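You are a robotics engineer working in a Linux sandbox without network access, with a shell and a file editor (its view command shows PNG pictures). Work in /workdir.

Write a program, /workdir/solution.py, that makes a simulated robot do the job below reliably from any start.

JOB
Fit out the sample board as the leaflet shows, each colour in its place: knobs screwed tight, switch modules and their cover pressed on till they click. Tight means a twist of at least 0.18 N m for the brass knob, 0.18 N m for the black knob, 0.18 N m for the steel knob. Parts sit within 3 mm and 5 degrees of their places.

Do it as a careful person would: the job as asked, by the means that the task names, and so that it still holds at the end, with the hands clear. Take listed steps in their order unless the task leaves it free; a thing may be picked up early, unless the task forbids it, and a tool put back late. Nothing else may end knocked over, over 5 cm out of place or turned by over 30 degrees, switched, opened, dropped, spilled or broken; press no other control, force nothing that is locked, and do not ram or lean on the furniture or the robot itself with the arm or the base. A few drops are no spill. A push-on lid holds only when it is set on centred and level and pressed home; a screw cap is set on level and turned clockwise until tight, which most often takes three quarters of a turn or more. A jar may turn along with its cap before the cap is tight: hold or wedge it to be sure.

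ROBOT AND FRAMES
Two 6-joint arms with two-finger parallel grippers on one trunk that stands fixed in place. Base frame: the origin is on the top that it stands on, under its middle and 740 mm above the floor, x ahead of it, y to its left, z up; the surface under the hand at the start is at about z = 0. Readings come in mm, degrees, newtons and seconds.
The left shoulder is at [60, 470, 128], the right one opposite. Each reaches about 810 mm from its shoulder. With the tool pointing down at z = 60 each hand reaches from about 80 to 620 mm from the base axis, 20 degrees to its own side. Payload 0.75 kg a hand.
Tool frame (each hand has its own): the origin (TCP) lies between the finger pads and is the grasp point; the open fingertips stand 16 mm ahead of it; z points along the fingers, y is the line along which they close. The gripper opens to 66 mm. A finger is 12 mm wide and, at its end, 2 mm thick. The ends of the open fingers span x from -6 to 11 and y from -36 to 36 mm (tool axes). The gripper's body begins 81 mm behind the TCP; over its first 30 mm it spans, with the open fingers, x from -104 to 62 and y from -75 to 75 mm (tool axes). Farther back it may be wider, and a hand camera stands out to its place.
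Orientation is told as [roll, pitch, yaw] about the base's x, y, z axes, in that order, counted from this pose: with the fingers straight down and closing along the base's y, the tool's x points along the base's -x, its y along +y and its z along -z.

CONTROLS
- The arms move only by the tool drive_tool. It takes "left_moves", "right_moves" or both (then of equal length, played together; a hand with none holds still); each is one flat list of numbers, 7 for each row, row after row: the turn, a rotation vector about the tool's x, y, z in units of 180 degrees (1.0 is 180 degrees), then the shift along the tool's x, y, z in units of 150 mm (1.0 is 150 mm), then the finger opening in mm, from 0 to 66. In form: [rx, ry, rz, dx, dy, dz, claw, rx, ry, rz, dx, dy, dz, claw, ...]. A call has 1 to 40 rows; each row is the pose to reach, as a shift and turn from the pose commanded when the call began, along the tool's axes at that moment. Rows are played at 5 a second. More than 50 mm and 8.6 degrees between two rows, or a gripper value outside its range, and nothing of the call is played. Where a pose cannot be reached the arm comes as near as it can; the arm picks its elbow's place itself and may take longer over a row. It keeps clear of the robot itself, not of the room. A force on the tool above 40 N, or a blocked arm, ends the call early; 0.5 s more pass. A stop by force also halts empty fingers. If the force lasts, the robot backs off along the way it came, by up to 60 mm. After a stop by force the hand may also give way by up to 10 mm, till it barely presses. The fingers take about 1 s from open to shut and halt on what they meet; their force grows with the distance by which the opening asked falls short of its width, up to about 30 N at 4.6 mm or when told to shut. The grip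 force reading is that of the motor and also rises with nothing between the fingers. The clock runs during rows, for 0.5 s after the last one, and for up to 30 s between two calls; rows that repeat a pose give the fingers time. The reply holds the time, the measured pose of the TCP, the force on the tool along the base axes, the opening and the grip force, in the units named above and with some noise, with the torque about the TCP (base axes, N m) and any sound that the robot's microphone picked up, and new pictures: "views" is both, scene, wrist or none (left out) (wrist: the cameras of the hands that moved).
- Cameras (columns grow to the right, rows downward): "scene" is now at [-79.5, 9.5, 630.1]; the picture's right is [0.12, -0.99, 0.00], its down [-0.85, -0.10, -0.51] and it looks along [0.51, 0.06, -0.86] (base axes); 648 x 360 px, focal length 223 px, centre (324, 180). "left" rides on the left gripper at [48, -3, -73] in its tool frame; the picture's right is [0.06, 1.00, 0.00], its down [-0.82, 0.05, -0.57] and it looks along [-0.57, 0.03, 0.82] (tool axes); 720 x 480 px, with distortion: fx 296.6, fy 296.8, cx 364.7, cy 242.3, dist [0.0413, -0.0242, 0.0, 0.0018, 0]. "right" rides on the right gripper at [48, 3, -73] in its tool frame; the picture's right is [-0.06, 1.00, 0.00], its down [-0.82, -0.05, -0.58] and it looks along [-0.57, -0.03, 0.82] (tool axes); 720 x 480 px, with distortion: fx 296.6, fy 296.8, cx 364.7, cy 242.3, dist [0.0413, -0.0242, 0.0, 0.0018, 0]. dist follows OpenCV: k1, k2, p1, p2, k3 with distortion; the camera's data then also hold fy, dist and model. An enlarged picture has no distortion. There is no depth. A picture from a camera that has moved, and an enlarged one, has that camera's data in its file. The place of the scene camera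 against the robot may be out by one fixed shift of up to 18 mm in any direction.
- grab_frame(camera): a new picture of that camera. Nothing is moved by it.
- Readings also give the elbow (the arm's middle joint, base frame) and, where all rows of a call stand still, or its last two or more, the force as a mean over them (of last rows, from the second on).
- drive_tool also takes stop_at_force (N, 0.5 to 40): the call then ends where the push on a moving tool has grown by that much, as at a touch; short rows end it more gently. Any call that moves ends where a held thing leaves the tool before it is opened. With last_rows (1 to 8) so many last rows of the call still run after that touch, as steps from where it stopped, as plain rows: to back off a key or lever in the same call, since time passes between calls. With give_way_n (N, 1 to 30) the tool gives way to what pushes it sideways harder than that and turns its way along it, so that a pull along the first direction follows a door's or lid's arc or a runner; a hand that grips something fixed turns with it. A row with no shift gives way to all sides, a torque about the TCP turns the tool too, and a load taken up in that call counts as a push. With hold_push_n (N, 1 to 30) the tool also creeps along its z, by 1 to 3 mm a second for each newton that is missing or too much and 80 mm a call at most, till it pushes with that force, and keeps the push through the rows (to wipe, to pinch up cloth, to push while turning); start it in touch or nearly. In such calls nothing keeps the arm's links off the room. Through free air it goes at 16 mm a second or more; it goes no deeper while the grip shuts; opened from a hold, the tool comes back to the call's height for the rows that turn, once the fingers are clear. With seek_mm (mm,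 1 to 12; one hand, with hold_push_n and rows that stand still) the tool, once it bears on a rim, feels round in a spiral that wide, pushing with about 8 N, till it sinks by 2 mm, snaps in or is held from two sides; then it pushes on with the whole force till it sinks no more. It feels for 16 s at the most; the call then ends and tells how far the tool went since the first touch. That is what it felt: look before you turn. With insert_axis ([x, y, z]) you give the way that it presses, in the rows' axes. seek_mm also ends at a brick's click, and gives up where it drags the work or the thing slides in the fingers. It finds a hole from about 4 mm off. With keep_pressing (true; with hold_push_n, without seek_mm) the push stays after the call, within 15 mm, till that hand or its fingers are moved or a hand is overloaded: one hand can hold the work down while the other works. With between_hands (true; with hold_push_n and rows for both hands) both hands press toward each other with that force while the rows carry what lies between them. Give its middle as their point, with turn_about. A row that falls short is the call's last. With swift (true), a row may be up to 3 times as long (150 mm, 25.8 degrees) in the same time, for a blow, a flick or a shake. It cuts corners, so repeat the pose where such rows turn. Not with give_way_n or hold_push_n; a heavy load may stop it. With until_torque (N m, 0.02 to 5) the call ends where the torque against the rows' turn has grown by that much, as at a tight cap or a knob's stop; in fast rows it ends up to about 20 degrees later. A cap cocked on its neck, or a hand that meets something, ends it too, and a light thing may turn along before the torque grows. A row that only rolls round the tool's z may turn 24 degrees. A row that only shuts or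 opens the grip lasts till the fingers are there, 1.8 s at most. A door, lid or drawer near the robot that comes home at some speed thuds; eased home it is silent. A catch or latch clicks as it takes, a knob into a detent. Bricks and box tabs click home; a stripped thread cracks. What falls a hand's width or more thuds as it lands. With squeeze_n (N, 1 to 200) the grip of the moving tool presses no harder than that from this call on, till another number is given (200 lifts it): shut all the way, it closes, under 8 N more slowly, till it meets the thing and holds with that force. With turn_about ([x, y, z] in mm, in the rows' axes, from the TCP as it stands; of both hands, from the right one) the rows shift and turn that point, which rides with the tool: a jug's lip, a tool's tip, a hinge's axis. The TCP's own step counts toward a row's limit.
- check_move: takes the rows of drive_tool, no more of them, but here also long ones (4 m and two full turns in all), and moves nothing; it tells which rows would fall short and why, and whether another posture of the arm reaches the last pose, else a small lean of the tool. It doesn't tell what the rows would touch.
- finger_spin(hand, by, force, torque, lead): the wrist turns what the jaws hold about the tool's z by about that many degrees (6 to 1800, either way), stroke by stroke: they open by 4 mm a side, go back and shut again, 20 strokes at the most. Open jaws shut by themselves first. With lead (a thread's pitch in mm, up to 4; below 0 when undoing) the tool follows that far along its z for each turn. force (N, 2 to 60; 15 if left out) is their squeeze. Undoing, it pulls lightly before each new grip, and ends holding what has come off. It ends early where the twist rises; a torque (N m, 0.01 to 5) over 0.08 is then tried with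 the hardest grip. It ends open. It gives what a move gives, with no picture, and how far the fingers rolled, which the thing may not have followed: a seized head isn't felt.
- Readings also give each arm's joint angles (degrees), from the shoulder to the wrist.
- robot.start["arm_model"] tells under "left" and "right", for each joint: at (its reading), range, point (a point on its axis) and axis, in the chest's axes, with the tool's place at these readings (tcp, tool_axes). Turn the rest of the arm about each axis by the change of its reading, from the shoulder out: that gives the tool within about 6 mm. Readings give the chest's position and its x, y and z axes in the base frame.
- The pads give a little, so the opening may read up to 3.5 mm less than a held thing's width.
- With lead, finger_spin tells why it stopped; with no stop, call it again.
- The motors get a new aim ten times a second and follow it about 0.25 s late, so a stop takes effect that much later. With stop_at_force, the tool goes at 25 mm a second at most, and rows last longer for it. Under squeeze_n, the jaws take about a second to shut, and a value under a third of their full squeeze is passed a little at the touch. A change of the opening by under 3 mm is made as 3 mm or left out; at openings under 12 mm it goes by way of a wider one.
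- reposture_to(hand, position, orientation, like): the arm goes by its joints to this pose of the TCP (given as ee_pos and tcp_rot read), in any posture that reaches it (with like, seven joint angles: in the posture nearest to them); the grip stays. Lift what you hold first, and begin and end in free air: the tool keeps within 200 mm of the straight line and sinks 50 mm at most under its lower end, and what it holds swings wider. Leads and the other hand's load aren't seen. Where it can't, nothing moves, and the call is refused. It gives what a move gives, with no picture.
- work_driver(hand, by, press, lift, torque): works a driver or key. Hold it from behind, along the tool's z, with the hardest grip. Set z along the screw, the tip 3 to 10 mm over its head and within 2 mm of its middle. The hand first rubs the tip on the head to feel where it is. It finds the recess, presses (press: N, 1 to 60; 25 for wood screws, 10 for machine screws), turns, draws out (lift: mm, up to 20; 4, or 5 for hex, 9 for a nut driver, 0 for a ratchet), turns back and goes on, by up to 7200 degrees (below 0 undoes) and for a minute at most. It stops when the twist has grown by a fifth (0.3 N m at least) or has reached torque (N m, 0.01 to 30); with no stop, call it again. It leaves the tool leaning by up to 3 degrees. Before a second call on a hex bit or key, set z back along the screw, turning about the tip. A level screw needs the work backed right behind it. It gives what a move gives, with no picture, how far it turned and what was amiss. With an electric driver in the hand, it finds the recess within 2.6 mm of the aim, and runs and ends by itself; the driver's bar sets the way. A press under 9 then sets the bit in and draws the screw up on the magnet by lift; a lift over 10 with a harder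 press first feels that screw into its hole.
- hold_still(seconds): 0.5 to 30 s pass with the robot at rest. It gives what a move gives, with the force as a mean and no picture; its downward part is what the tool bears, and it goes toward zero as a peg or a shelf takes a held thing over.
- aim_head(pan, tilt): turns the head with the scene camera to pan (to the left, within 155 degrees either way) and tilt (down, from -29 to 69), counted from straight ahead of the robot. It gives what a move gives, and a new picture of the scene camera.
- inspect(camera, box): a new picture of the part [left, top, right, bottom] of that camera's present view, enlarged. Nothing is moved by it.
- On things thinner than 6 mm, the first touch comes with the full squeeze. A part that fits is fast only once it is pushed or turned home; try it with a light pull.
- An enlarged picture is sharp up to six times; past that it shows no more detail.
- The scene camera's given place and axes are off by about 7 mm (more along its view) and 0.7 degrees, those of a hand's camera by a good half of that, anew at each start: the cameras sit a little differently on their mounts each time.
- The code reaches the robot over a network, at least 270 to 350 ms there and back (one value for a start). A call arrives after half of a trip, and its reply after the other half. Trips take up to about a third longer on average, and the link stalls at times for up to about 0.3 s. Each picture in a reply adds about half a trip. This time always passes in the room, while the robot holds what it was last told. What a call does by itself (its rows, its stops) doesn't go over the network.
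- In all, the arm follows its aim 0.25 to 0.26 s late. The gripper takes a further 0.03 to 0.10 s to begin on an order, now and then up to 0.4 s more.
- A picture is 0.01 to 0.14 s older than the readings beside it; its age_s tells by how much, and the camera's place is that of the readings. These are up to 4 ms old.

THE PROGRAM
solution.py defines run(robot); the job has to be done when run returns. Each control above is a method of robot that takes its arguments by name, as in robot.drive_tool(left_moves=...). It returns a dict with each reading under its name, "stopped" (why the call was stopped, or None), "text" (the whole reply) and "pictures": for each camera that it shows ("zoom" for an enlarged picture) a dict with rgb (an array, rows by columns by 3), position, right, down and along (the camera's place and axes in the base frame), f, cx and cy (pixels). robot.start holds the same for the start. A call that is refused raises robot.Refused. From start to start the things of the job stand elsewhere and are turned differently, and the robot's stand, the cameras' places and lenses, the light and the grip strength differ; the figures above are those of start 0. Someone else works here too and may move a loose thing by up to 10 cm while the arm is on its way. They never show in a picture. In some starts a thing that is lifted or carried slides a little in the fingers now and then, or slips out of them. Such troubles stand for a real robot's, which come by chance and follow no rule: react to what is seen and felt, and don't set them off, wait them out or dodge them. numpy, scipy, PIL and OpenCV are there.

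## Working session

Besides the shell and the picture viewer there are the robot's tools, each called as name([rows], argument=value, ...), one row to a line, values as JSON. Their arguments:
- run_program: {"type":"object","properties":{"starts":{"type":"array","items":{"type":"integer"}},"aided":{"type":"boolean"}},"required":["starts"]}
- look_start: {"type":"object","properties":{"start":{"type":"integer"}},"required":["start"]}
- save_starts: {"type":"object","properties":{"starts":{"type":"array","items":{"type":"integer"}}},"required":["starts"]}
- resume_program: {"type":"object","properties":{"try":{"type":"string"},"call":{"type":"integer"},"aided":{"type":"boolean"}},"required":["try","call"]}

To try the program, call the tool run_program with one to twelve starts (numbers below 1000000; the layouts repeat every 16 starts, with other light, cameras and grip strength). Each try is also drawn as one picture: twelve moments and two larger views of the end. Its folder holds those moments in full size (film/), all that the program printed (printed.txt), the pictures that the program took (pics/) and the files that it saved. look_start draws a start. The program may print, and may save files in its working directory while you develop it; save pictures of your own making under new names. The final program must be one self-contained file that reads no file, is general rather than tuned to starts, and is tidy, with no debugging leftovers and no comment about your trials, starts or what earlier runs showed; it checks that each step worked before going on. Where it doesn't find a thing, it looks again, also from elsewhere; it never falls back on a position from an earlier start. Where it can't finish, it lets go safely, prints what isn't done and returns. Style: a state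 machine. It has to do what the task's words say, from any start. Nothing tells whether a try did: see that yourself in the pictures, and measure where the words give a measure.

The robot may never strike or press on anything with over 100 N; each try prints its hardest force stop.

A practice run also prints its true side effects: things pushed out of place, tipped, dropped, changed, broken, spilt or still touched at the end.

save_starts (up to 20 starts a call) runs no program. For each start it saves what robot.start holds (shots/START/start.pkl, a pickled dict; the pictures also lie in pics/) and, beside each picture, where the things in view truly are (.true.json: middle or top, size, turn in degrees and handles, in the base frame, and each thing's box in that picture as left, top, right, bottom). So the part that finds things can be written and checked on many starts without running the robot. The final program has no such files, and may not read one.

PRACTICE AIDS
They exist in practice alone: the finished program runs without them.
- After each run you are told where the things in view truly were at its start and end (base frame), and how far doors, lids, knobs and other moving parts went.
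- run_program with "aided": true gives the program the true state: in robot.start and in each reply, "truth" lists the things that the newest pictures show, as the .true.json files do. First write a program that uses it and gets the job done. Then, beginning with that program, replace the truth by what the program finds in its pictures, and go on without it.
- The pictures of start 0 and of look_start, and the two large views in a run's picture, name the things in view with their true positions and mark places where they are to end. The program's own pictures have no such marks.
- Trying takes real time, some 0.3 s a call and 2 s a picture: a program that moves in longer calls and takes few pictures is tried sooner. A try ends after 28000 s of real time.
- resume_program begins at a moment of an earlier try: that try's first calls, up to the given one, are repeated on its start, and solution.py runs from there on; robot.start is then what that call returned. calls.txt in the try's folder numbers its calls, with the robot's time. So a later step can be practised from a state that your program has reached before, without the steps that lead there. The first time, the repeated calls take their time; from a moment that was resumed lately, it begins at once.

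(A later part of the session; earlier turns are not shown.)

```bash
cd /workdir && wc -l src/* && cat dev/build.sh && cat src/a_base.py src/b_shapes.py
```

```text
    99 src/a_base.py
   212 src/b_shapes.py
   196 src/c_view.py
   259 src/d_survey.py
   140 src/d_trail.py
    41 src/e_parts.py
    72 src/f_hand.py
   328 src/g_arm.py
    88 src/h_plan.py
   270 src/i_shop.py
   103 src/j_plan.py
   490 src/k_job.py
    76 src/z_debug.py
  2374 total
#!/bin/bash
# usage: build.sh [extra python lines]  -> development build with tracing
cd /workdir/src; cat [a-y]_*.py z_debug.py > ../solution.py; for l in "$@"; do echo "$l" >> ../solution.py; done; python3 -m py_compile ../solution.py && wc -l ../solution.py
"""Fits out the sample board: stones, doors, knobs, switch modules and cover, in the leaflet's order.

Lengths are in mm and angles in degrees unless a name says otherwise. Poses are 4 x 4 matrices.
A part's own frame has its origin in the middle of its underside and x along its long side.
"""
import math

import cv2
import numpy as np
from scipy.optimize import least_squares, linear_sum_assignment
from scipy.spatial.transform import Rotation

# ---------------------------------------------------------------------------------------------
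# Poses
# ---------------------------------------------------------------------------------------------

UP = np.array([0.0, 0.0, 1.0])
FLIP = np.diag([-1.0, 1.0, -1.0, 1.0])


def frame(rotation, position):
    pose = np.eye(4)
    pose[:3, :3] = rotation
    pose[:3, 3] = position
    return pose


def shift(x=0.0, y=0.0, z=0.0):
    return frame(np.eye(3), (x, y, z))


def planar(x, y, z, yaw):
    c, s = math.cos(math.radians(yaw)), math.sin(math.radians(yaw))
    return frame([[c, -s, 0], [s, c, 0], [0, 0, 1]], (x, y, z))


def turn_z(angle):
    return planar(0, 0, 0, angle)


def turn_x(angle):
    return twist([0, 0, 0, angle, 0, 0])


def turn_y(angle):
    return twist([0, 0, 0, 0, angle, 0])


def twist(vector):
    """The pose given by a shift and a rotation vector."""
    return frame(cv2.Rodrigues(np.radians(np.array(vector[3:6], float)))[0], vector[:3])


def untwist(pose):
    return np.r_[pose[:3, 3], np.degrees(Rotation.from_matrix(pose[:3, :3]).as_rotvec())]


def inverse(pose):
    return frame(pose[:3, :3].T, -pose[:3, :3].T @ pose[:3, 3])


def carry(pose, points):
    return np.asarray(points, float) @ pose[:3, :3].T + pose[:3, 3]


def offset(pose, reference):
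    """Shift and turn, along the base axes, that lead from reference to pose."""
    return untwist(frame(pose[:3, :3] @ reference[:3, :3].T, pose[:3, 3] - reference[:3, 3]))


def yaw_of(pose):
    return math.degrees(math.atan2(pose[1, 0], pose[0, 0]))


def tilt_of(pose):
    return math.degrees(math.acos(np.clip(pose[2, 2], -1, 1)))


def levelled(pose, z):
    return planar(pose[0, 3], pose[1, 3], z, yaw_of(pose))


def wrap(angle, period=360.0):
    return (angle + period / 2) % period - period / 2


def unit(vectors):
    return vectors / np.maximum(np.linalg.norm(vectors, axis=-1, keepdims=True), 1e-9)


def grid(*axes):
    return np.stack(np.meshgrid(*axes, indexing="ij"), -1).reshape(-1, len(axes))


def span(reach, step):
    count = int(math.ceil(reach / step))
    return np.arange(-count, count + 1) * float(step)


# ---------------------------------------------------------------------------------------------
# Shapes
# ---------------------------------------------------------------------------------------------

ANY, DARK_INSIDE, BRIGHT_INSIDE, WARM_INSIDE = range(4)


class Edges:
    """Points along the edges of a shape, each with the two faces that meet there."""

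    FIELDS = ("point", "along", "outward", "face_a", "face_b", "contrast", "slack", "group", "outline")

    def __init__(self, **fields):
        self.__dict__.update(fields)

    @staticmethod
    def run(points, along, outward, face_a, face_b, contrast=ANY):
        """One edge. Its slack, which is none at first, tells how far it may lie from its nominal place."""
        count = len(points)
        vectors = [unit(np.broadcast_to(np.array(v, float), (count, 3))) for v in (along, outward, face_a, face_b)]
        marks = [np.full(count, value) for value in (contrast, 0.0, 0, False)]
        return Edges(**dict(zip(Edges.FIELDS, [np.array(points, float), *vectors, *marks])))

    @staticmethod
    def join(parts):
        fields = {name: np.concatenate([getattr(part, name) for part in parts]) for name in Edges.FIELDS}
        starts = np.cumsum([0] + [part.group.max(initial=0) + 1 for part in parts])
        fields["group"] = np.concatenate([part.group + start for part, start in zip(parts, starts)])
        return Edges(**fields)

    def changed(self, **fields):
        return Edges(**dict(self.__dict__, **fields))

    def moved(self, pose, slack=0.0):
        turned = {name: getattr(self, name) @ pose[:3, :3].T for name in ("along", "outward", "face_a", "face_b")}
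        return self.changed(point=carry(pose, self.point), slack=self.slack + slack, **turned)

    def peeping(self, slope):
        """The same edges under an overhang: they show only to a look that is flatter than slope."""
        return self.changed(face_b=unit(self.outward - slope * UP))

    def outlined(self):
        """The same edges where they cannot be told from their own faces: they show only in the outline."""
        return self.changed(outline=np.ones(len(self.point), bool))

    def facing(self, eye):
        sight = unit(eye - self.point)
        a, b = ((sight * face).sum(-1) > 0.06 for face in (self.face_a, self.face_b))
        return np.where(self.outline, a ^ b, a | b)

    def only(self, chosen):
        return Edges(**{name: getattr(self, name)[chosen] for name in Edges.FIELDS})


def line(start, end, outward, face_a, face_b, step, contrast=ANY, margin=1.5):
    start, end = np.array(start, float), np.array(end, float)
    length = np.linalg.norm(end - start)
    steps = np.linspace(margin, length - margin, max(3, int(length / step) + 1)) / length
    return Edges.run(start + steps[:, None] * (end - start), end - start, outward, face_a, face_b, contrast)


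def rectangle(x, y, z, length, width, step, face=UP, contrast=ANY, margin=1.5):
    """The four edges of a level face that looks up or down."""
    sides = []
    for out in np.array([[1.0, 0, 0], [-1, 0, 0], [0, 1, 0], [0, -1, 0]]):
        half = np.array([length / 2, width / 2, 0])
        middle, reach = np.array([x, y, z]) + out * half, out[[1, 0, 2]] * half
        sides.append(line(middle - reach, middle + reach, out, face, out, step, contrast, margin))
    return Edges.join(sides)


def circle(x, z, radius, count, face_a, face_b, contrast=ANY):
    """A level circle in four arcs; the faces are given as (outward, upward)."""
    arcs = []
    for angle in np.split((np.arange(count) + 0.5) * 2 * np.pi / count + np.pi / 4, 4):
        out = np.stack([np.cos(angle), np.sin(angle), 0 * angle], 1)
        arcs.append(Edges.run(out * radius + [x, 0, z], np.cross(UP, out), out, out * face_a[0] + UP * face_a[1],
                              out * face_b[0] + UP * face_b[1], contrast))
    return Edges.join(arcs)


def cuboid(length, width, bottom, top, step):
    return Edges.join([rectangle(0, 0, top, length, width, step), rectangle(0, 0, bottom, length, width, step * 1.5, -UP)])


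def uprights(length, width, bottom, top, step):
    """The four upright edges of a box."""
    return Edges.join([line((x * length / 2, y * width / 2, bottom), (x * length / 2, y * width / 2, top), (x, y, 0),
                            (x, 0, 0), (0, y, 0), step) for x, y in grid([-1, 1], [-1, 1])])


def limbs(radius, bottom, top, step):
    """The sides of an upright cylinder, which show as edges only in its outline."""
    side = line((radius, 0, bottom), (radius, 0, top), (1, 0, 0), (1, -0.27, 0), (1, 0.27, 0), step).outlined()
    return Edges.join([side.moved(turn_z(angle), 0.2) for angle in range(0, 360, 30)])


def slab(length, width, levels):
    """Points that fill level rectangles."""
    return grid(*(np.linspace(-side / 2, side / 2, 2 + int(side / 9)) for side in (length, width)), levels)


def rings(radius, levels):
    return np.vstack([circle(0, z, radius, 12, (0, 1), (0, 1)).point for z in levels])


class Block:
    """An upright or tilted box that hides things and must not be touched."""

    def __init__(self, pose, size):
        self.half = np.array(size, float) / 2
        self.pose = pose @ shift(z=self.half[2])

    def distance(self, points):
        beyond = np.abs(carry(inverse(self.pose), points)) - self.half
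        return np.linalg.norm(np.maximum(beyond, 0), axis=-1) + np.minimum(beyond.max(-1), 0)

    def entry(self, eye, points, margin):
        """How far along the way from eye to each point the block begins, as a share of that way."""
        local = inverse(self.pose)
        start = carry(local, eye)
        ray = carry(local, points) - start
        ray = np.where(np.abs(ray) < 1e-9, 1e-9, ray)
        a, b = (-self.half - margin - start) / ray, (self.half + margin - start) / ray
        near, far = np.minimum(a, b).max(-1), np.maximum(a, b).min(-1)
        return np.where((near < far) & (far > 0), near, np.inf)

    def hides(self, eye, points, margin=1.0):
        return self.entry(eye, points, margin) < 1


class Shape:
    """One kind of part.

    edges are those that fix its pose from above, and more_edges those that matter when it lies otherwise. hull holds
    the points on which it can rest, and tumbles the turns by which it can fall over. period is the turn after which
    it looks the same, and grip_depth tells how far the fingertips reach down its sides.
    """

    def __init__(self, size, edges, more_edges, hull, tumbles, period, grip_depth):
        self.size, self.edges, self.hull, self.tumbles = np.array(size, float), edges, hull, tumbles
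        self.wire = Edges.join([edges.changed(contrast=0 * edges.contrast), *more_edges])
        self.height, self.period, self.grip_depth = self.size[2], period, grip_depth
        self.middle = shift(z=self.height / 2)


HOLE_X = -20.0
STONE = Shape((50, 50, 20), cuboid(50, 50, 0, 20, 2.5), [uprights(50, 50, 0, 20, 3.0)],
              slab(50, 50, [0, 20]), [turn_y(90)], 90, 10.0)
DOOR = Shape((100, 56, 18),
             Edges.join([cuboid(100, 56, 0, 18, 3.0), circle(HOLE_X, 18, 3.3, 16, (0, 1), (0, 1), DARK_INSIDE)]),
             [uprights(100, 56, 0, 18, 3.0)], slab(100, 56, [0]), [], 360, 9.0)
KNOB = Shape((27, 27, 26),
             Edges.join([circle(0, 26, 12.55, 48, (0, 1), (1, 0.1)),
                         circle(0, 14, 13.2, 32, (1, 0), (0, -1)).moved(shift(), 0.2)]),
             [limbs(13.2, 14, 26, 2.0), circle(0, 0, 9, 32, (0, -1), (1, -0.45))],
             np.vstack([rings(9, [0]), rings(13.2, [14, 26])]), [turn_y(90), turn_y(73), turn_y(180)], 0, 12.0)
KNOB_OUTLINE = Edges.join([circle(0, 25.3, 13.45, 48, (0, 1), (1, 0)), circle(0, 17.9, 13.15, 48, (1, 0), (0, -1)),
                           limbs(13.3, 17, 26, 2.0), circle(0, 0, 9, 32, (0, -1), (1, -0.9))]).outlined()
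MODULE = Shape((36, 28, 27),
               Edges.join([rectangle(0, 0, 26.7, 35.5, 27.5, 1.8, margin=2.0),
                           rectangle(0, 0, 15.3, 35.7, 27.7, 1.8, -UP, BRIGHT_INSIDE, 2.0),
                           rectangle(0, 0, 0, 30, 24, 2.5, -UP, DARK_INSIDE).peeping(0.24)]
                          + [line((x, -11, 27), (x, 11, 27), (x, 0, 0), UP, UP, 1.5, DARK_INSIDE) for x in (-0.55, 0.55)]),
               [uprights(35.6, 27.6, 15.3, 26.7, 2.0), uprights(30, 24, 0, 13, 2.5)],
               np.vstack([slab(30, 24, [0]), slab(36, 28, [15, 27])]), [turn_y(85), turn_x(86), turn_y(180)], 180, 10.0)
COVER = Shape((102, 54, 10), Edges.join([cuboid(102, 54, 0, 10, 3.5), rectangle(0, 0, 10, 75, 29.6, 3.5)]),
              [], slab(102, 54, [0]), [], 180, 7.0)

BOARD_SIZE = (230.0, 350.0, 27.0)
BOARD_TOP = BOARD_SIZE[2]
POCKET_FLOOR = 21.0
FRAME_TOP = 33.0
STUD_TOP = 46.0
COLUMNS = (125.0, 40.0, -45.0, -130.0)
STONE_ROW, DOOR_ROW, MODULE_PITCH = -66.0, 40.0, 37.0
BOARD_EDGES = Edges.join(
    [rectangle(0, 0, BOARD_TOP, *BOARD_SIZE[:2], 5)]
    + [rectangle(STONE_ROW, y, BOARD_TOP, 51.6, 51.6, 4, contrast=WARM_INSIDE) for y in COLUMNS]
    + [rectangle(DOOR_ROW, y, BOARD_TOP, 101.6, 57.6, 4, contrast=WARM_INSIDE) for y in COLUMNS[:3]]
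    + [rectangle(DOOR_ROW, COLUMNS[3], FRAME_TOP, 94, 46, 3, contrast=BRIGHT_INSIDE)]
    + [rectangle(DOOR_ROW + side * MODULE_PITCH / 2, COLUMNS[3], FRAME_TOP, 30.3, 24.4, 3, contrast=DARK_INSIDE)
       for side in (-1, 1)])

LEAFLET_FACE = twist([0, 0, 1, 0, -60, 0])
LEAFLET_EDGES = rectangle(152, 0, 0, 304, 420, 8).moved(LEAFLET_FACE)
SHOULDERS = {"left": np.array([60.0, 470.0]), "right": np.array([60.0, -470.0])}
POLE = np.array([20.0, 0.0])


def solid_blocks(shape, pose, grow):
    """The blocks that a part fills; the cover is a frame round its window."""
    base = pose @ shift(z=-grow / 2)
    if shape is not COVER:
        return [Block(base, shape.size + grow)]
    bars = [(0, 20.9, 102, 12.2), (44.25, 0, 13.5, 54)]
    return [Block(base @ shift(side * x, side * y), np.add((length, width, shape.height), grow))
            for x, y, length, width in bars for side in (-1, 1)]


def board_block(board):
    return Block(board, BOARD_SIZE)


def leaflet_blocks(leaflet):
    """The leaning sheet and its stand; the leaflet's frame is in the middle of its front foot."""
    if leaflet is None:
        return []
    return [Block(leaflet @ LEAFLET_FACE @ shift(152, 0, -60), (306, 420, 60)),
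            Block(leaflet @ shift(135), (120, 420, 130))]
```

```bash
cd /workdir && cat src/c_view.py src/d_survey.py
```

```text
# ---------------------------------------------------------------------------------------------
# Pictures, and fitting shapes to them
# ---------------------------------------------------------------------------------------------

def camera_pose(picture):
    left, _, right = np.linalg.svd(np.array([picture["right"], picture["down"], picture["along"]]).T)
    return frame(left @ right, picture["position"])


def sample(image, pixels):
    flat = np.clip(pixels.reshape(-1, pixels.shape[-2], 2), -9, 9000).astype(np.float32)
    values = [cv2.remap(image, rows, None, cv2.INTER_LINEAR, borderMode=cv2.BORDER_REPLICATE)
              for rows in np.split(flat, range(30000, len(flat), 30000))]
    return np.concatenate(values).reshape(pixels.shape[:-1] + image.shape[2:])


class View:
    """A picture, the pose of its camera, and what blocks its sight."""

    def __init__(self, picture, pose):
        self.rgb = np.asarray(picture["rgb"])
        self.smooth = cv2.GaussianBlur(self.rgb.astype(np.float32), (0, 0), 0.8)
        self.focal = np.array([picture["f"], picture.get("fy") or picture["f"]], float)
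        self.centre = np.array([picture["cx"], picture["cy"]]) - 0.5
        self.dist = picture.get("dist")
        self.pose = pose
        self.open = np.pad(np.ones(np.subtract(self.rgb.shape[:2], 8), np.float32), 4)
        self.ridge_maps = {}
        self.picture = picture

    @property
    def eye(self):
        return self.pose[:3, 3]

    def pixels(self, points):
        """Where points show; those out of the field of view land far outside the picture."""
        local = (points - self.eye) @ self.pose[:3, :3]
        depth = np.maximum(local[..., 2], 1.0)
        x, y = local[..., 0] / depth, local[..., 1] / depth
        if self.dist is not None:
            k1, k2, p1, p2, k3 = self.dist
            square = np.minimum(x * x + y * y, 2.6)
            gain = 1 + square * (k1 + square * (k2 + square * k3))
            x, y = (x * gain + 2 * p1 * x * y + p2 * (square + 2 * x * x),
                    y * gain + p1 * (square + 2 * y * y) + 2 * p2 * x * y)
        return np.where(local[..., 2:] > 5, np.stack([x, y], -1) * self.focal + self.centre, -5000.0)

    def shows(self, points):
        return sample(self.open, self.pixels(points)) > 0.99

    def normals(self, edges):
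        """Pixels of the edge points, with unit vectors along the edges and outward across them."""
        at = self.pixels(edges.point)
        along = unit(self.pixels(edges.point + 0.3 * edges.along) - at)
        across = along[:, ::-1] * [-1, 1]
        outward = ((self.pixels(edges.point + 0.3 * edges.outward) - at) * across).sum(1)
        return at, along, across * np.where(outward < 0, -1, 1)[:, None]

    def visible(self, edges, blocks=()):
        seen = edges.facing(self.eye) & self.shows(edges.point)
        for block in blocks:
            seen &= ~block.hides(self.eye, edges.point)
        return seen

    def ridges(self, blur):
        if blur not in self.ridge_maps:
            self.ridge_maps[blur] = ridge_map(self.smooth, blur, self.open)
        return self.ridge_maps[blur]


def ridge_map(image, blur, valid):
    """Edge strength times the cosine and sine of twice the edge's direction: texture cancels in it."""
    scale = (image.mean(2, keepdims=True) + 40) * 8
    dx, dy = cv2.Sobel(image, cv2.CV_32F, 1, 0) / scale, cv2.Sobel(image, cv2.CV_32F, 0, 1) / scale
    xx, yy, xy = (dx * dx).sum(2), (dy * dy).sum(2), (dx * dy).sum(2)
    field = np.dstack([xx - yy, 2 * xy]) * (valid / (xx + yy + 0.04 ** 2))[..., None]
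    return cv2.GaussianBlur(field.astype(np.float32), (0, 0), blur)


def edge_scores(view, edges, pose, moves, blur, blocks=()):
    """How well the edges fit the picture at pose @ move, for each (x, y, z, yaw) in moves."""
    scores = np.zeros(len(moves))
    for yaw in np.unique(moves[:, 3]):
        chosen = moves[:, 3] == yaw
        placed = edges.moved(pose @ planar(0, 0, 0, yaw))
        facing = placed.facing(view.eye)
        for block in blocks:
            facing &= ~block.hides(view.eye, placed.point)
        placed = placed.only(np.flatnonzero(facing)[::1 + facing.sum() // 160])
        if len(placed.point):
            across = view.normals(placed)[2]
            double = np.stack([across[:, 0] ** 2 - across[:, 1] ** 2, 2 * across[:, 0] * across[:, 1]], 1)
            points = placed.point + (moves[chosen, :3] @ pose[:3, :3].T)[:, None]
            scores[chosen] = (sample(view.ridges(blur), view.pixels(points)) * double).sum(2).mean(1)
    return scores


def search(view, edges, pose, moves, blur, keep=3, blocks=(), bonus=0.0):
    """The best few poses among pose @ move that differ from each other."""
    scores = edge_scores(view, edges, pose, moves, blur, blocks) + bonus
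    radius = np.linalg.norm(edges.point[:, :2], axis=1).mean()
    spots = moves * [1, 1, 0.3, math.radians(radius)]
    apart = 2.5 * blur * np.linalg.norm(pose[:3, 3] - view.eye) / view.focal[0]
    best = []
    while len(best) < keep and scores.max() > -9:
        index = scores.argmax()
        best.append(pose @ planar(*moves[index]))
        scores[np.linalg.norm(spots - spots[index], axis=1) < apart] = -9
    return best


def match(view, edges, reach):
    """Looks across each edge point for the picture's edge. Gives its pixel, the way across, and if one was found."""
    at, along, across = view.normals(edges)
    steps = np.arange(-reach - 1.5, reach + 1.6, 0.5)
    line_pixels = at[:, None] + across[:, None] * steps[:, None]
    profile = np.mean([sample(view.smooth, line_pixels + side * along[:, None]) for side in (-3, -1.5, 0, 1.5, 3)], 0)
    change = profile[:, 2:] - profile[:, :-2]
    level = profile.mean((1, 2))[:, None] + 40
    warmth = (profile[..., 0] - profile[..., 2]) / (profile.sum(2) + 60)
    responses = [np.linalg.norm(change, axis=2) / level, 1.7 * change.mean(2) / level, -1.7 * change.mean(2) / level,
                 3.0 * (warmth[:, :-2] - warmth[:, 2:])]
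    response = np.choose(edges.contrast[:, None], responses)
    steps = steps[1:-1]
    before, peak, after = response[:, :-2], response[:, 1:-1], response[:, 2:]
    merit = np.sqrt(np.clip(peak, 0, 0.5)) * np.exp(-0.5 * (steps[1:-1] / reach) ** 2)
    merit *= (peak >= before) & (peak >= after) & (peak > 0.025)
    rows, index = np.arange(len(at)), merit.argmax(1)
    a, b, c = before[rows, index], peak[rows, index], after[rows, index]
    step = steps[1:-1][index] + 0.25 * np.clip((a - c) / np.minimum(a - 2 * b + c, -1e-9), -2, 2)
    return at + across * step[:, None], across, merit[rows, index] > 0, b


class Fit:
    """A fitted pose; support is the share of the visible edge points that the picture bears out."""

    def __init__(self, pose, support=0.0, count=0, information=None, strength=0.0):
        self.pose, self.support, self.count, self.strength = pose, support, count, strength
        self.information = np.zeros((6, 6)) if information is None else information

    def spread(self, sigma):
        return np.sqrt(np.diag(np.linalg.inv(self.information + np.diag(1 / np.square(sigma)))))


def refine(views, edges, pose, prior, sigma, reaches=(5, 3, 2, 1.5), blocks=()):
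    """Pulls the edges (one set, or a list with a set for each view) onto the pictures.

    sigma tells how far, in its own axes, the pose may be from prior.
    """
    stiffness = np.diag(1 / np.square(sigma))
    for reach in reaches:
        pairs = []
        for view, shown in zip(views, edges if isinstance(edges, list) else [edges] * len(views)):
            placed = shown.moved(pose)
            seen = view.visible(placed, blocks)
            if seen.any():
                pairs.append((view, shown.only(seen), *match(view, placed.only(seen), reach)))
        if not pairs or sum(pair[4].sum() for pair in pairs) < 8:
            return Fit(pose)
        found, strength = (np.concatenate([pair[i] for pair in pairs]) for i in (4, 5))
        variance = np.concatenate([point_variance(pair[0], pair[1], pose) for pair in pairs])

        def errors(trial):
            return np.concatenate([((view.pixels(carry(trial, part.point)) - at) * across).sum(1)
                                   for view, part, at, across, _, _ in pairs])

        error = errors(pose)
        slope = np.stack([(errors(pose @ twist(0.05 * axis)) - error) / 0.05 for axis in np.eye(6)], 1)
        drift, step = untwist(inverse(prior) @ pose), np.zeros(6)
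        for width in (reach, reach / 2, reach / 3, reach / 3):
            weight = found / variance / (1 + ((error + slope @ step) / max(width, 0.7)) ** 2)
            information = slope.T @ (slope * weight[:, None])
            step = -np.linalg.solve(information + stiffness, slope.T @ (weight * error) + stiffness @ drift)
        pose = pose @ twist(step)
    slack = np.concatenate([slack_pixels(pair[0], pair[1], pose) for pair in pairs])
    good = found & (np.abs(error + slope @ step) < 1.0 + slack)
    return Fit(pose, good.mean(), good.sum(), information, (good * np.sqrt(np.clip(strength, 0, 0.3) / 0.3)).mean())


def slack_pixels(view, edges, pose):
    return edges.slack * view.focal[0] / np.linalg.norm(carry(pose, edges.point) - view.eye, axis=1)


def point_variance(view, edges, pose):
    """Points of one edge err together, so a long edge counts for less than the sum of its points."""
    return 0.25 + np.bincount(edges.group)[edges.group] * (0.04 + slack_pixels(view, edges, pose) ** 2)


def locate(view, edges, prior, sigma, moves, blur, blocks=(), keep=3):
    """A wide search followed by a fine fit."""
    reaches = (2 * blur, 1.3 * blur, 3, 2, 1.5)
    fits = [refine([view], edges, pose, prior, sigma, reaches, blocks)
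            for pose in search(view, edges, prior, moves, blur, keep, blocks)]
    return max(fits, key=lambda fit: fit.strength)


# ---------------------------------------------------------------------------------------------
# Finding things on the table
# ---------------------------------------------------------------------------------------------

class TableMap:
    """The table as seen from straight above, pieced together from views. Rows run along x, columns along y."""

    STEP = 2.0
    LEVEL = 20.0

    def __init__(self, views, x_range=(-90, 760), y_range=(-620, 620), blocks=()):
        self.views = views
        self.corner = np.array([x_range[0], y_range[0]], float)
        xs, ys = np.arange(*x_range, self.STEP), np.arange(*y_range, self.STEP)
        self.points = grid(xs, ys, [self.LEVEL]).reshape(len(xs), len(ys), 3)
        total, weights, first = 0.0, 1e-6, None
        for view in views:
            at = view.pixels(self.points)
            inside = cv2.distanceTransform(view.open.astype(np.uint8), cv2.DIST_L2, 3)
            weight = np.minimum(sample(inside, at), 25)
            for block in blocks:
                weight *= ~block.hides(view.eye, self.points.reshape(-1, 3)).reshape(weight.shape)
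            colour = sample(view.smooth, at) + 6
            if first is None:
                first = colour, weight
            shared = (weight > 0) & (first[1] > 0) & (first[0].max(2) < 220)
            if shared.sum() > 500:
                colour = colour * np.median(first[0][shared] / colour[shared], 0)
            weight = weight * (view.focal[0] / views[0].focal[0]) ** 4
            total, weights = total + colour * weight[..., None], weights + weight
        self.valid = weights > 0.5
        self.rgb = np.maximum(total / weights[..., None], 1).astype(np.float32)
        self.tone = self.tone_against_table()

    def tone_against_table(self):
        """Lightness, redness and blueness as log ratios to the bare table nearby."""
        log = np.log(self.rgb)
        tone = np.dstack([log.mean(2), log[..., 0] - log[..., 1], log[..., 2] - log[..., 1]])
        middle = self.valid & (np.abs(self.points[..., 1]) < 520) & (np.abs(self.points[..., 0] - 300) < 330)
        table = np.broadcast_to(np.median(tone[middle if middle.any() else self.valid], 0), tone.shape)
        size = tone.shape[1::-1]
        for width in (0.25, 0.18):
            bare = (self.valid & (np.abs(tone - table) < [width, 0.04, 0.04]).all(2))[..., None]
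            stack = np.dstack([np.where(bare, tone, 0) + 0.02 * table, bare + 0.02]).astype(np.float32)
            stack = cv2.GaussianBlur(cv2.resize(stack, None, fx=0.2, fy=0.2, interpolation=cv2.INTER_AREA), (0, 0), 3)
            stack = cv2.resize(stack, size, interpolation=cv2.INTER_LINEAR)
            table = stack[..., :3] / stack[..., 3:]
        return np.where(self.valid[..., None], tone - table, 0).astype(np.float32)

    def at(self, image, points):
        return sample(image, ((points[..., :2] - self.corner) / self.STEP)[..., ::-1])


def stencil(value_at, radius, yaw, step):
    """A square kernel that holds value_at(x, y) of a thing turned by yaw."""
    steps = span(radius, step)
    local = carry(planar(0, 0, 0, -yaw), grid(steps, steps, [0.0]))
    return value_at(local[:, 0], local[:, 1]).reshape(len(steps), -1).astype(np.float32)


def within(x, y, length, width):
    return (np.abs(x) <= length / 2) & (np.abs(y) <= width / 2)


def board_pattern(x, y):
    """Positive on the board's dark face, negative in its pockets and around it."""
    face = within(x, y, *BOARD_SIZE[:2])
    for column in COLUMNS:
        face &= ~within(x - STONE_ROW, y - column, 52, 52) & ~within(x - DOOR_ROW, y - column, 100, 54)
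    rest = within(x, y, BOARD_SIZE[0] + 50, BOARD_SIZE[1] + 50) & ~face
    return face / face.sum() - rest / rest.sum()


def find_board(table, edges, sigma, blocks=()):
    light, red, blue = np.moveaxis(table.tone, 2, 0)
    navy = (np.clip(-light / 0.25, 0, 1) * np.clip((blue - red) / 0.15, 0, 1))[::2, ::2]
    best = (-1, None)
    for yaw in np.arange(-180, 180, 4.0):
        score = cv2.filter2D(navy, -1, stencil(board_pattern, 245, yaw, 2 * table.STEP), borderType=cv2.BORDER_CONSTANT)
        row, column = np.unravel_index(score.argmax(), score.shape)
        if score.max() > best[0]:
            best = score.max(), planar(*table.points[2 * row, 2 * column, :2], 0, yaw)
    overview, close = table.views[0], table.views[1:]
    guess = best[1]
    rough = [refine(close, edges, pose, guess, sigma, (9, 6, 4, 3, 2, 1.5), blocks) for pose in
             search(overview, edges, guess, grid(span(21, 3), span(21, 3), span(2 * sigma[2], 8), span(3, 1.5)), 1.3, 4)]
    return max(rough, key=lambda fit: fit.strength)


def find_leaflet(views, last):
    sigma = [30, 30, 2, 0.3, 0.7, 5]
    if last is not None:
        fit = refine(views[:1], LEAFLET_EDGES, last, last, sigma, (3, 2, 1.5))
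        if fit.support > 0.55:
            return levelled(fit.pose, 0)
    poses = search(views[0], LEAFLET_EDGES, shift(520), grid(span(200, 7), span(210, 7), [0], span(15, 3)), 1.3, 6)
    fit = max((refine(views[:1], LEAFLET_EDGES, pose, pose, sigma, (4, 3, 2, 1.5)) for pose in poses),
              key=lambda found: found.strength)
    return levelled(fit.pose, 0) if fit.support > 0.45 else last


def ramp(value, zero, one):
    return np.clip((value - zero) / (one - zero), 0, 1)


def colour_maps(tone):
    """How well each spot of a table map answers to each finish, from 0 to 1."""
    light, red, blue = np.moveaxis(tone, 2, 0)
    grey = ramp(np.abs(red), 0.11, 0.06) * ramp(np.abs(blue + 0.015), 0.11, 0.07)
    yellow = ramp(-blue, 0.06, 0.11) * ramp(red, -0.07, -0.01) * ramp(red + blue, 0.09, 0.03)
    disc = cv2.getStructuringElement(cv2.MORPH_ELLIPSE, (7, 7))
    upper = cv2.morphologyEx(cv2.morphologyEx(light, cv2.MORPH_CLOSE, disc), cv2.MORPH_OPEN, disc)
    lower = cv2.morphologyEx(cv2.morphologyEx(light, cv2.MORPH_OPEN, disc), cv2.MORPH_CLOSE, disc)
    around = cv2.medianBlur(np.clip(128 + 80 * light, 0, 255).astype(np.uint8), 31) / 80 - 1.6
    maps = {
        "white": grey * ramp(light, 0.15, 0.38),
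        "speckled": ramp(np.hypot(red, blue), 0.3, 0.12) * ramp(upper - lower, 0.08, 0.2),
        "tan": yellow * ramp(light, 0.0, 0.15),
        "gold": yellow,
        "pink": ramp(red, 0.11, 0.18) * ramp(red + blue, 0.0, 0.06) * ramp(light, -0.1, 0.1),
        "blue": ramp(blue - red, 0.06, 0.12) * ramp(light, 0.05, 0.2),
        "green": ramp(-red, 0.06, 0.12) * ramp(-blue, 0.0, 0.05) * ramp(light, -0.5, -0.25),
        "black": ramp(np.minimum(around, 0) - light, 0.2, 0.5) * ramp(red - blue, 0.3, 0.15) * ramp(red, -0.4, -0.25),
    }
    return {name: image.astype(np.float32) for name, image in maps.items()}


def footprint(shape, x, y, margin):
    if shape is KNOB:
        return np.hypot(x, y) <= 12.5 + margin
    return within(x, y, *(shape.size[:2] + 2 * margin))


def face_pattern(shape):
    """Positive on a part's top face, negative on a band around it."""
    def value_at(x, y):
        face, band = footprint(shape, x, y, -1.5), footprint(shape, x, y, 10) & ~footprint(shape, x, y, 2.5)
        if shape is COVER:
            face &= ~within(x, y, 78, 31)
        return face / face.sum() - band / band.sum()
    return value_at


def colour_scores(table, likeness, bare, part, pose, moves):
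    """How much better a part at pose @ move answers to its finish than what lies just outside its silhouette."""
    eye, shape, scores = table.views[0].eye, part.shape, np.zeros(len(moves))
    speckled = part.finish == "speckled"
    local = grid(span(shape.size[0] / 2 + 36, 3), span(shape.size[1] / 2 + 36, 3), [shape.height])
    against = likeness * np.where(bare, 1, 0.4).astype(np.float32)
    for yaw in np.unique(moves[:, 3]):
        chosen, turned = moves[:, 3] == yaw, pose @ planar(0, 0, 0, yaw)
        points, block = carry(turned, local), Block(turned, shape.size)
        behind = eye + 1.5 * (points - eye)
        band = block.hides(eye, behind, 8.0) & ~block.hides(eye, behind, 2.0)
        face = block.hides(eye, behind, -1.0) if speckled else face_pattern(shape)(*local.T[:2]) > 0
        spots = eye + (points - eye) * (eye[2] - table.LEVEL) / (eye[2] - points[:, 2:])
        steps = (moves[chosen, :3] @ pose[:3, :3].T)[:, None]
        scores[chosen] = (np.sqrt(table.at(likeness, spots[face][::2] + steps).mean(1))
                          - 1.3 * table.at(against, spots[band] + steps).mean(1))
    return scores


class Sighting:
    def __init__(self, part, pose, score):
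        self.part, self.pose, self.score = part, pose, score

    def overlaps(self, other, eye):
        top = self.pose[:3, 3] + self.part.shape.height * UP
        return Block(other.pose, other.part.shape.size).hides(eye, (eye + 1.5 * (top - eye))[None], 5.0)[0]


def candidates(table, likeness, shape, count, floor):
    """The best few places on a table map for a shape of some finish that lies at the height floor."""
    radius = math.hypot(*shape.size[:2]) / 2 + 14
    yaws = np.arange(0, min(shape.period, 180) or 1, 7.5)
    scores = np.stack([cv2.filter2D(likeness, -1, stencil(face_pattern(shape), radius, yaw, table.STEP))
                       for yaw in yaws])
    score, eye, found = scores.max(0), table.views[0].eye, []
    while len(found) < count and score.max() > 0.12:
        row, column = np.unravel_index(score.argmax(), score.shape)
        spot = table.points[row, column]
        top = eye + (spot - eye) * (eye[2] - floor - shape.height) / (eye[2] - spot[2])
        found.append(planar(top[0], top[1], floor, yaws[scores[:, row, column].argmax()]))
        score[np.linalg.norm(table.points - spot, axis=2) < 0.8 * shape.size[1]] = 0
    return found


def face_hole(views, pose):
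    """Turns a door's pose by half a turn if its hole is at the other end."""
    def darkness(door):
        middle = grid(span(1.5, 1), span(1.5, 1), [18.0]) + [HOLE_X, 0, 0]
        around = circle(HOLE_X, 18, 7.5, 16, (0, 1), (0, 1)).point
        seeing = [view for view in views if view.shows(carry(door, around)).all()]
        if not seeing:
            return 0.1
        view = max(seeing, key=lambda one: one.focal[0])
        inner, outer = (sample(view.smooth, view.pixels(carry(door, points))).mean(1) for points in (middle, around))
        return 1 - inner.min() / max(np.median(outer), 1)
    return max((pose, pose @ planar(0, 0, 0, 180)), key=darkness)


def clear_of_robot(table):
    flat = table.points[..., :2]
    allowed = table.valid & (np.linalg.norm(flat - POLE, axis=2) > 62) & (np.abs(flat[..., 1]) < 590)
    for shoulder in SHOULDERS.values():
        allowed &= np.linalg.norm(flat - shoulder, axis=2) > 125
        allowed &= ~((flat[..., 0] < 70) & (np.abs(flat[..., 1] - 1.1 * shoulder[1]) < 130))
    return allowed & ~((flat[..., 0] < 20) & (np.abs(flat[..., 1]) < 50))


def sharpest(views, point):
    """The view that shows a point largest and farthest from its border."""
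    def merit(view):
        at = view.pixels(point)
        return view.focal[0] * min(at.min(), (view.rgb.shape[1::-1] - at).min(), 60)
    return max(views, key=merit)


def sight_parts(table, parts, masks, solids, floor=0.0):
    """Finds parts that stand at the height floor. Blocks in masks are blanked out; no part can be inside solids."""
    eye, points = table.views[0].eye, table.points.reshape(-1, 3)
    blank, bare = np.zeros(len(points), bool), clear_of_robot(table).ravel()
    for block in masks:
        blank |= block.hides(eye, eye + 1.5 * (points - eye), 1.5) & (block.distance(points) < 40)
    for block in solids:
        bare &= ~block.hides(eye, eye + 1.035 * (points - eye), 0.0)
    blank, bare = blank.reshape(table.valid.shape), (bare & ~blank).reshape(table.valid.shape)
    maps, offers, cache = colour_maps(table.tone), [], {}
    for part in parts:
        key = part.finish, part.shape
        if key not in cache:
            cache[key] = matches(table, maps[part.finish] * ~blank, bare, part, floor)
        offers += [Sighting(part, pose, score) for pose, score in cache[key]
                   if all(block.distance(pose[:3, 3] + 3 * UP) > 0.3 * part.shape.size[1] for block in solids)]
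    taken = {}
    for offer in sorted(offers, key=lambda one: -one.score):
        if offer.score > 0.85 and offer.part not in taken and not any(
                offer.overlaps(other, eye) or other.overlaps(offer, eye) for other in taken.values()):
            if offer.part.shape is DOOR:
                offer.pose = face_hole(table.views, offer.pose)
            taken[offer.part] = offer
    return taken


def matches(table, likeness, bare, part, floor):
    """Poses and scores of the things on a table map that look most like a part."""
    shape, found = part.shape, []
    moves = grid(span(14, 2), span(14, 2), [0], span(15, 5) if shape.period else [0])
    for rough in candidates(table, likeness * bare, shape, 5 if part.finish == "white" else 3, floor):
        view = sharpest(table.views, rough[:3, 3])
        blur = max(1.0, round(1.3 * view.focal[0] / np.linalg.norm(rough[:3, 3] - view.eye), 1))
        bonus = 0.7 * colour_scores(table, likeness, bare, part, rough, moves)
        for pose in search(view, shape.edges, rough, moves, blur, 2, bonus=bonus):
            fit = refine([view], shape.edges, pose, pose, [2, 2, 0.5, 0.3, 0.3, 4], (2 * blur, 2, 1.5))
            score = colour_scores(table, likeness, bare, part, fit.pose, np.zeros((1, 4)))[0] + 0.5 * fit.strength
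            found.append((levelled(fit.pose, floor), score))
    return found
```

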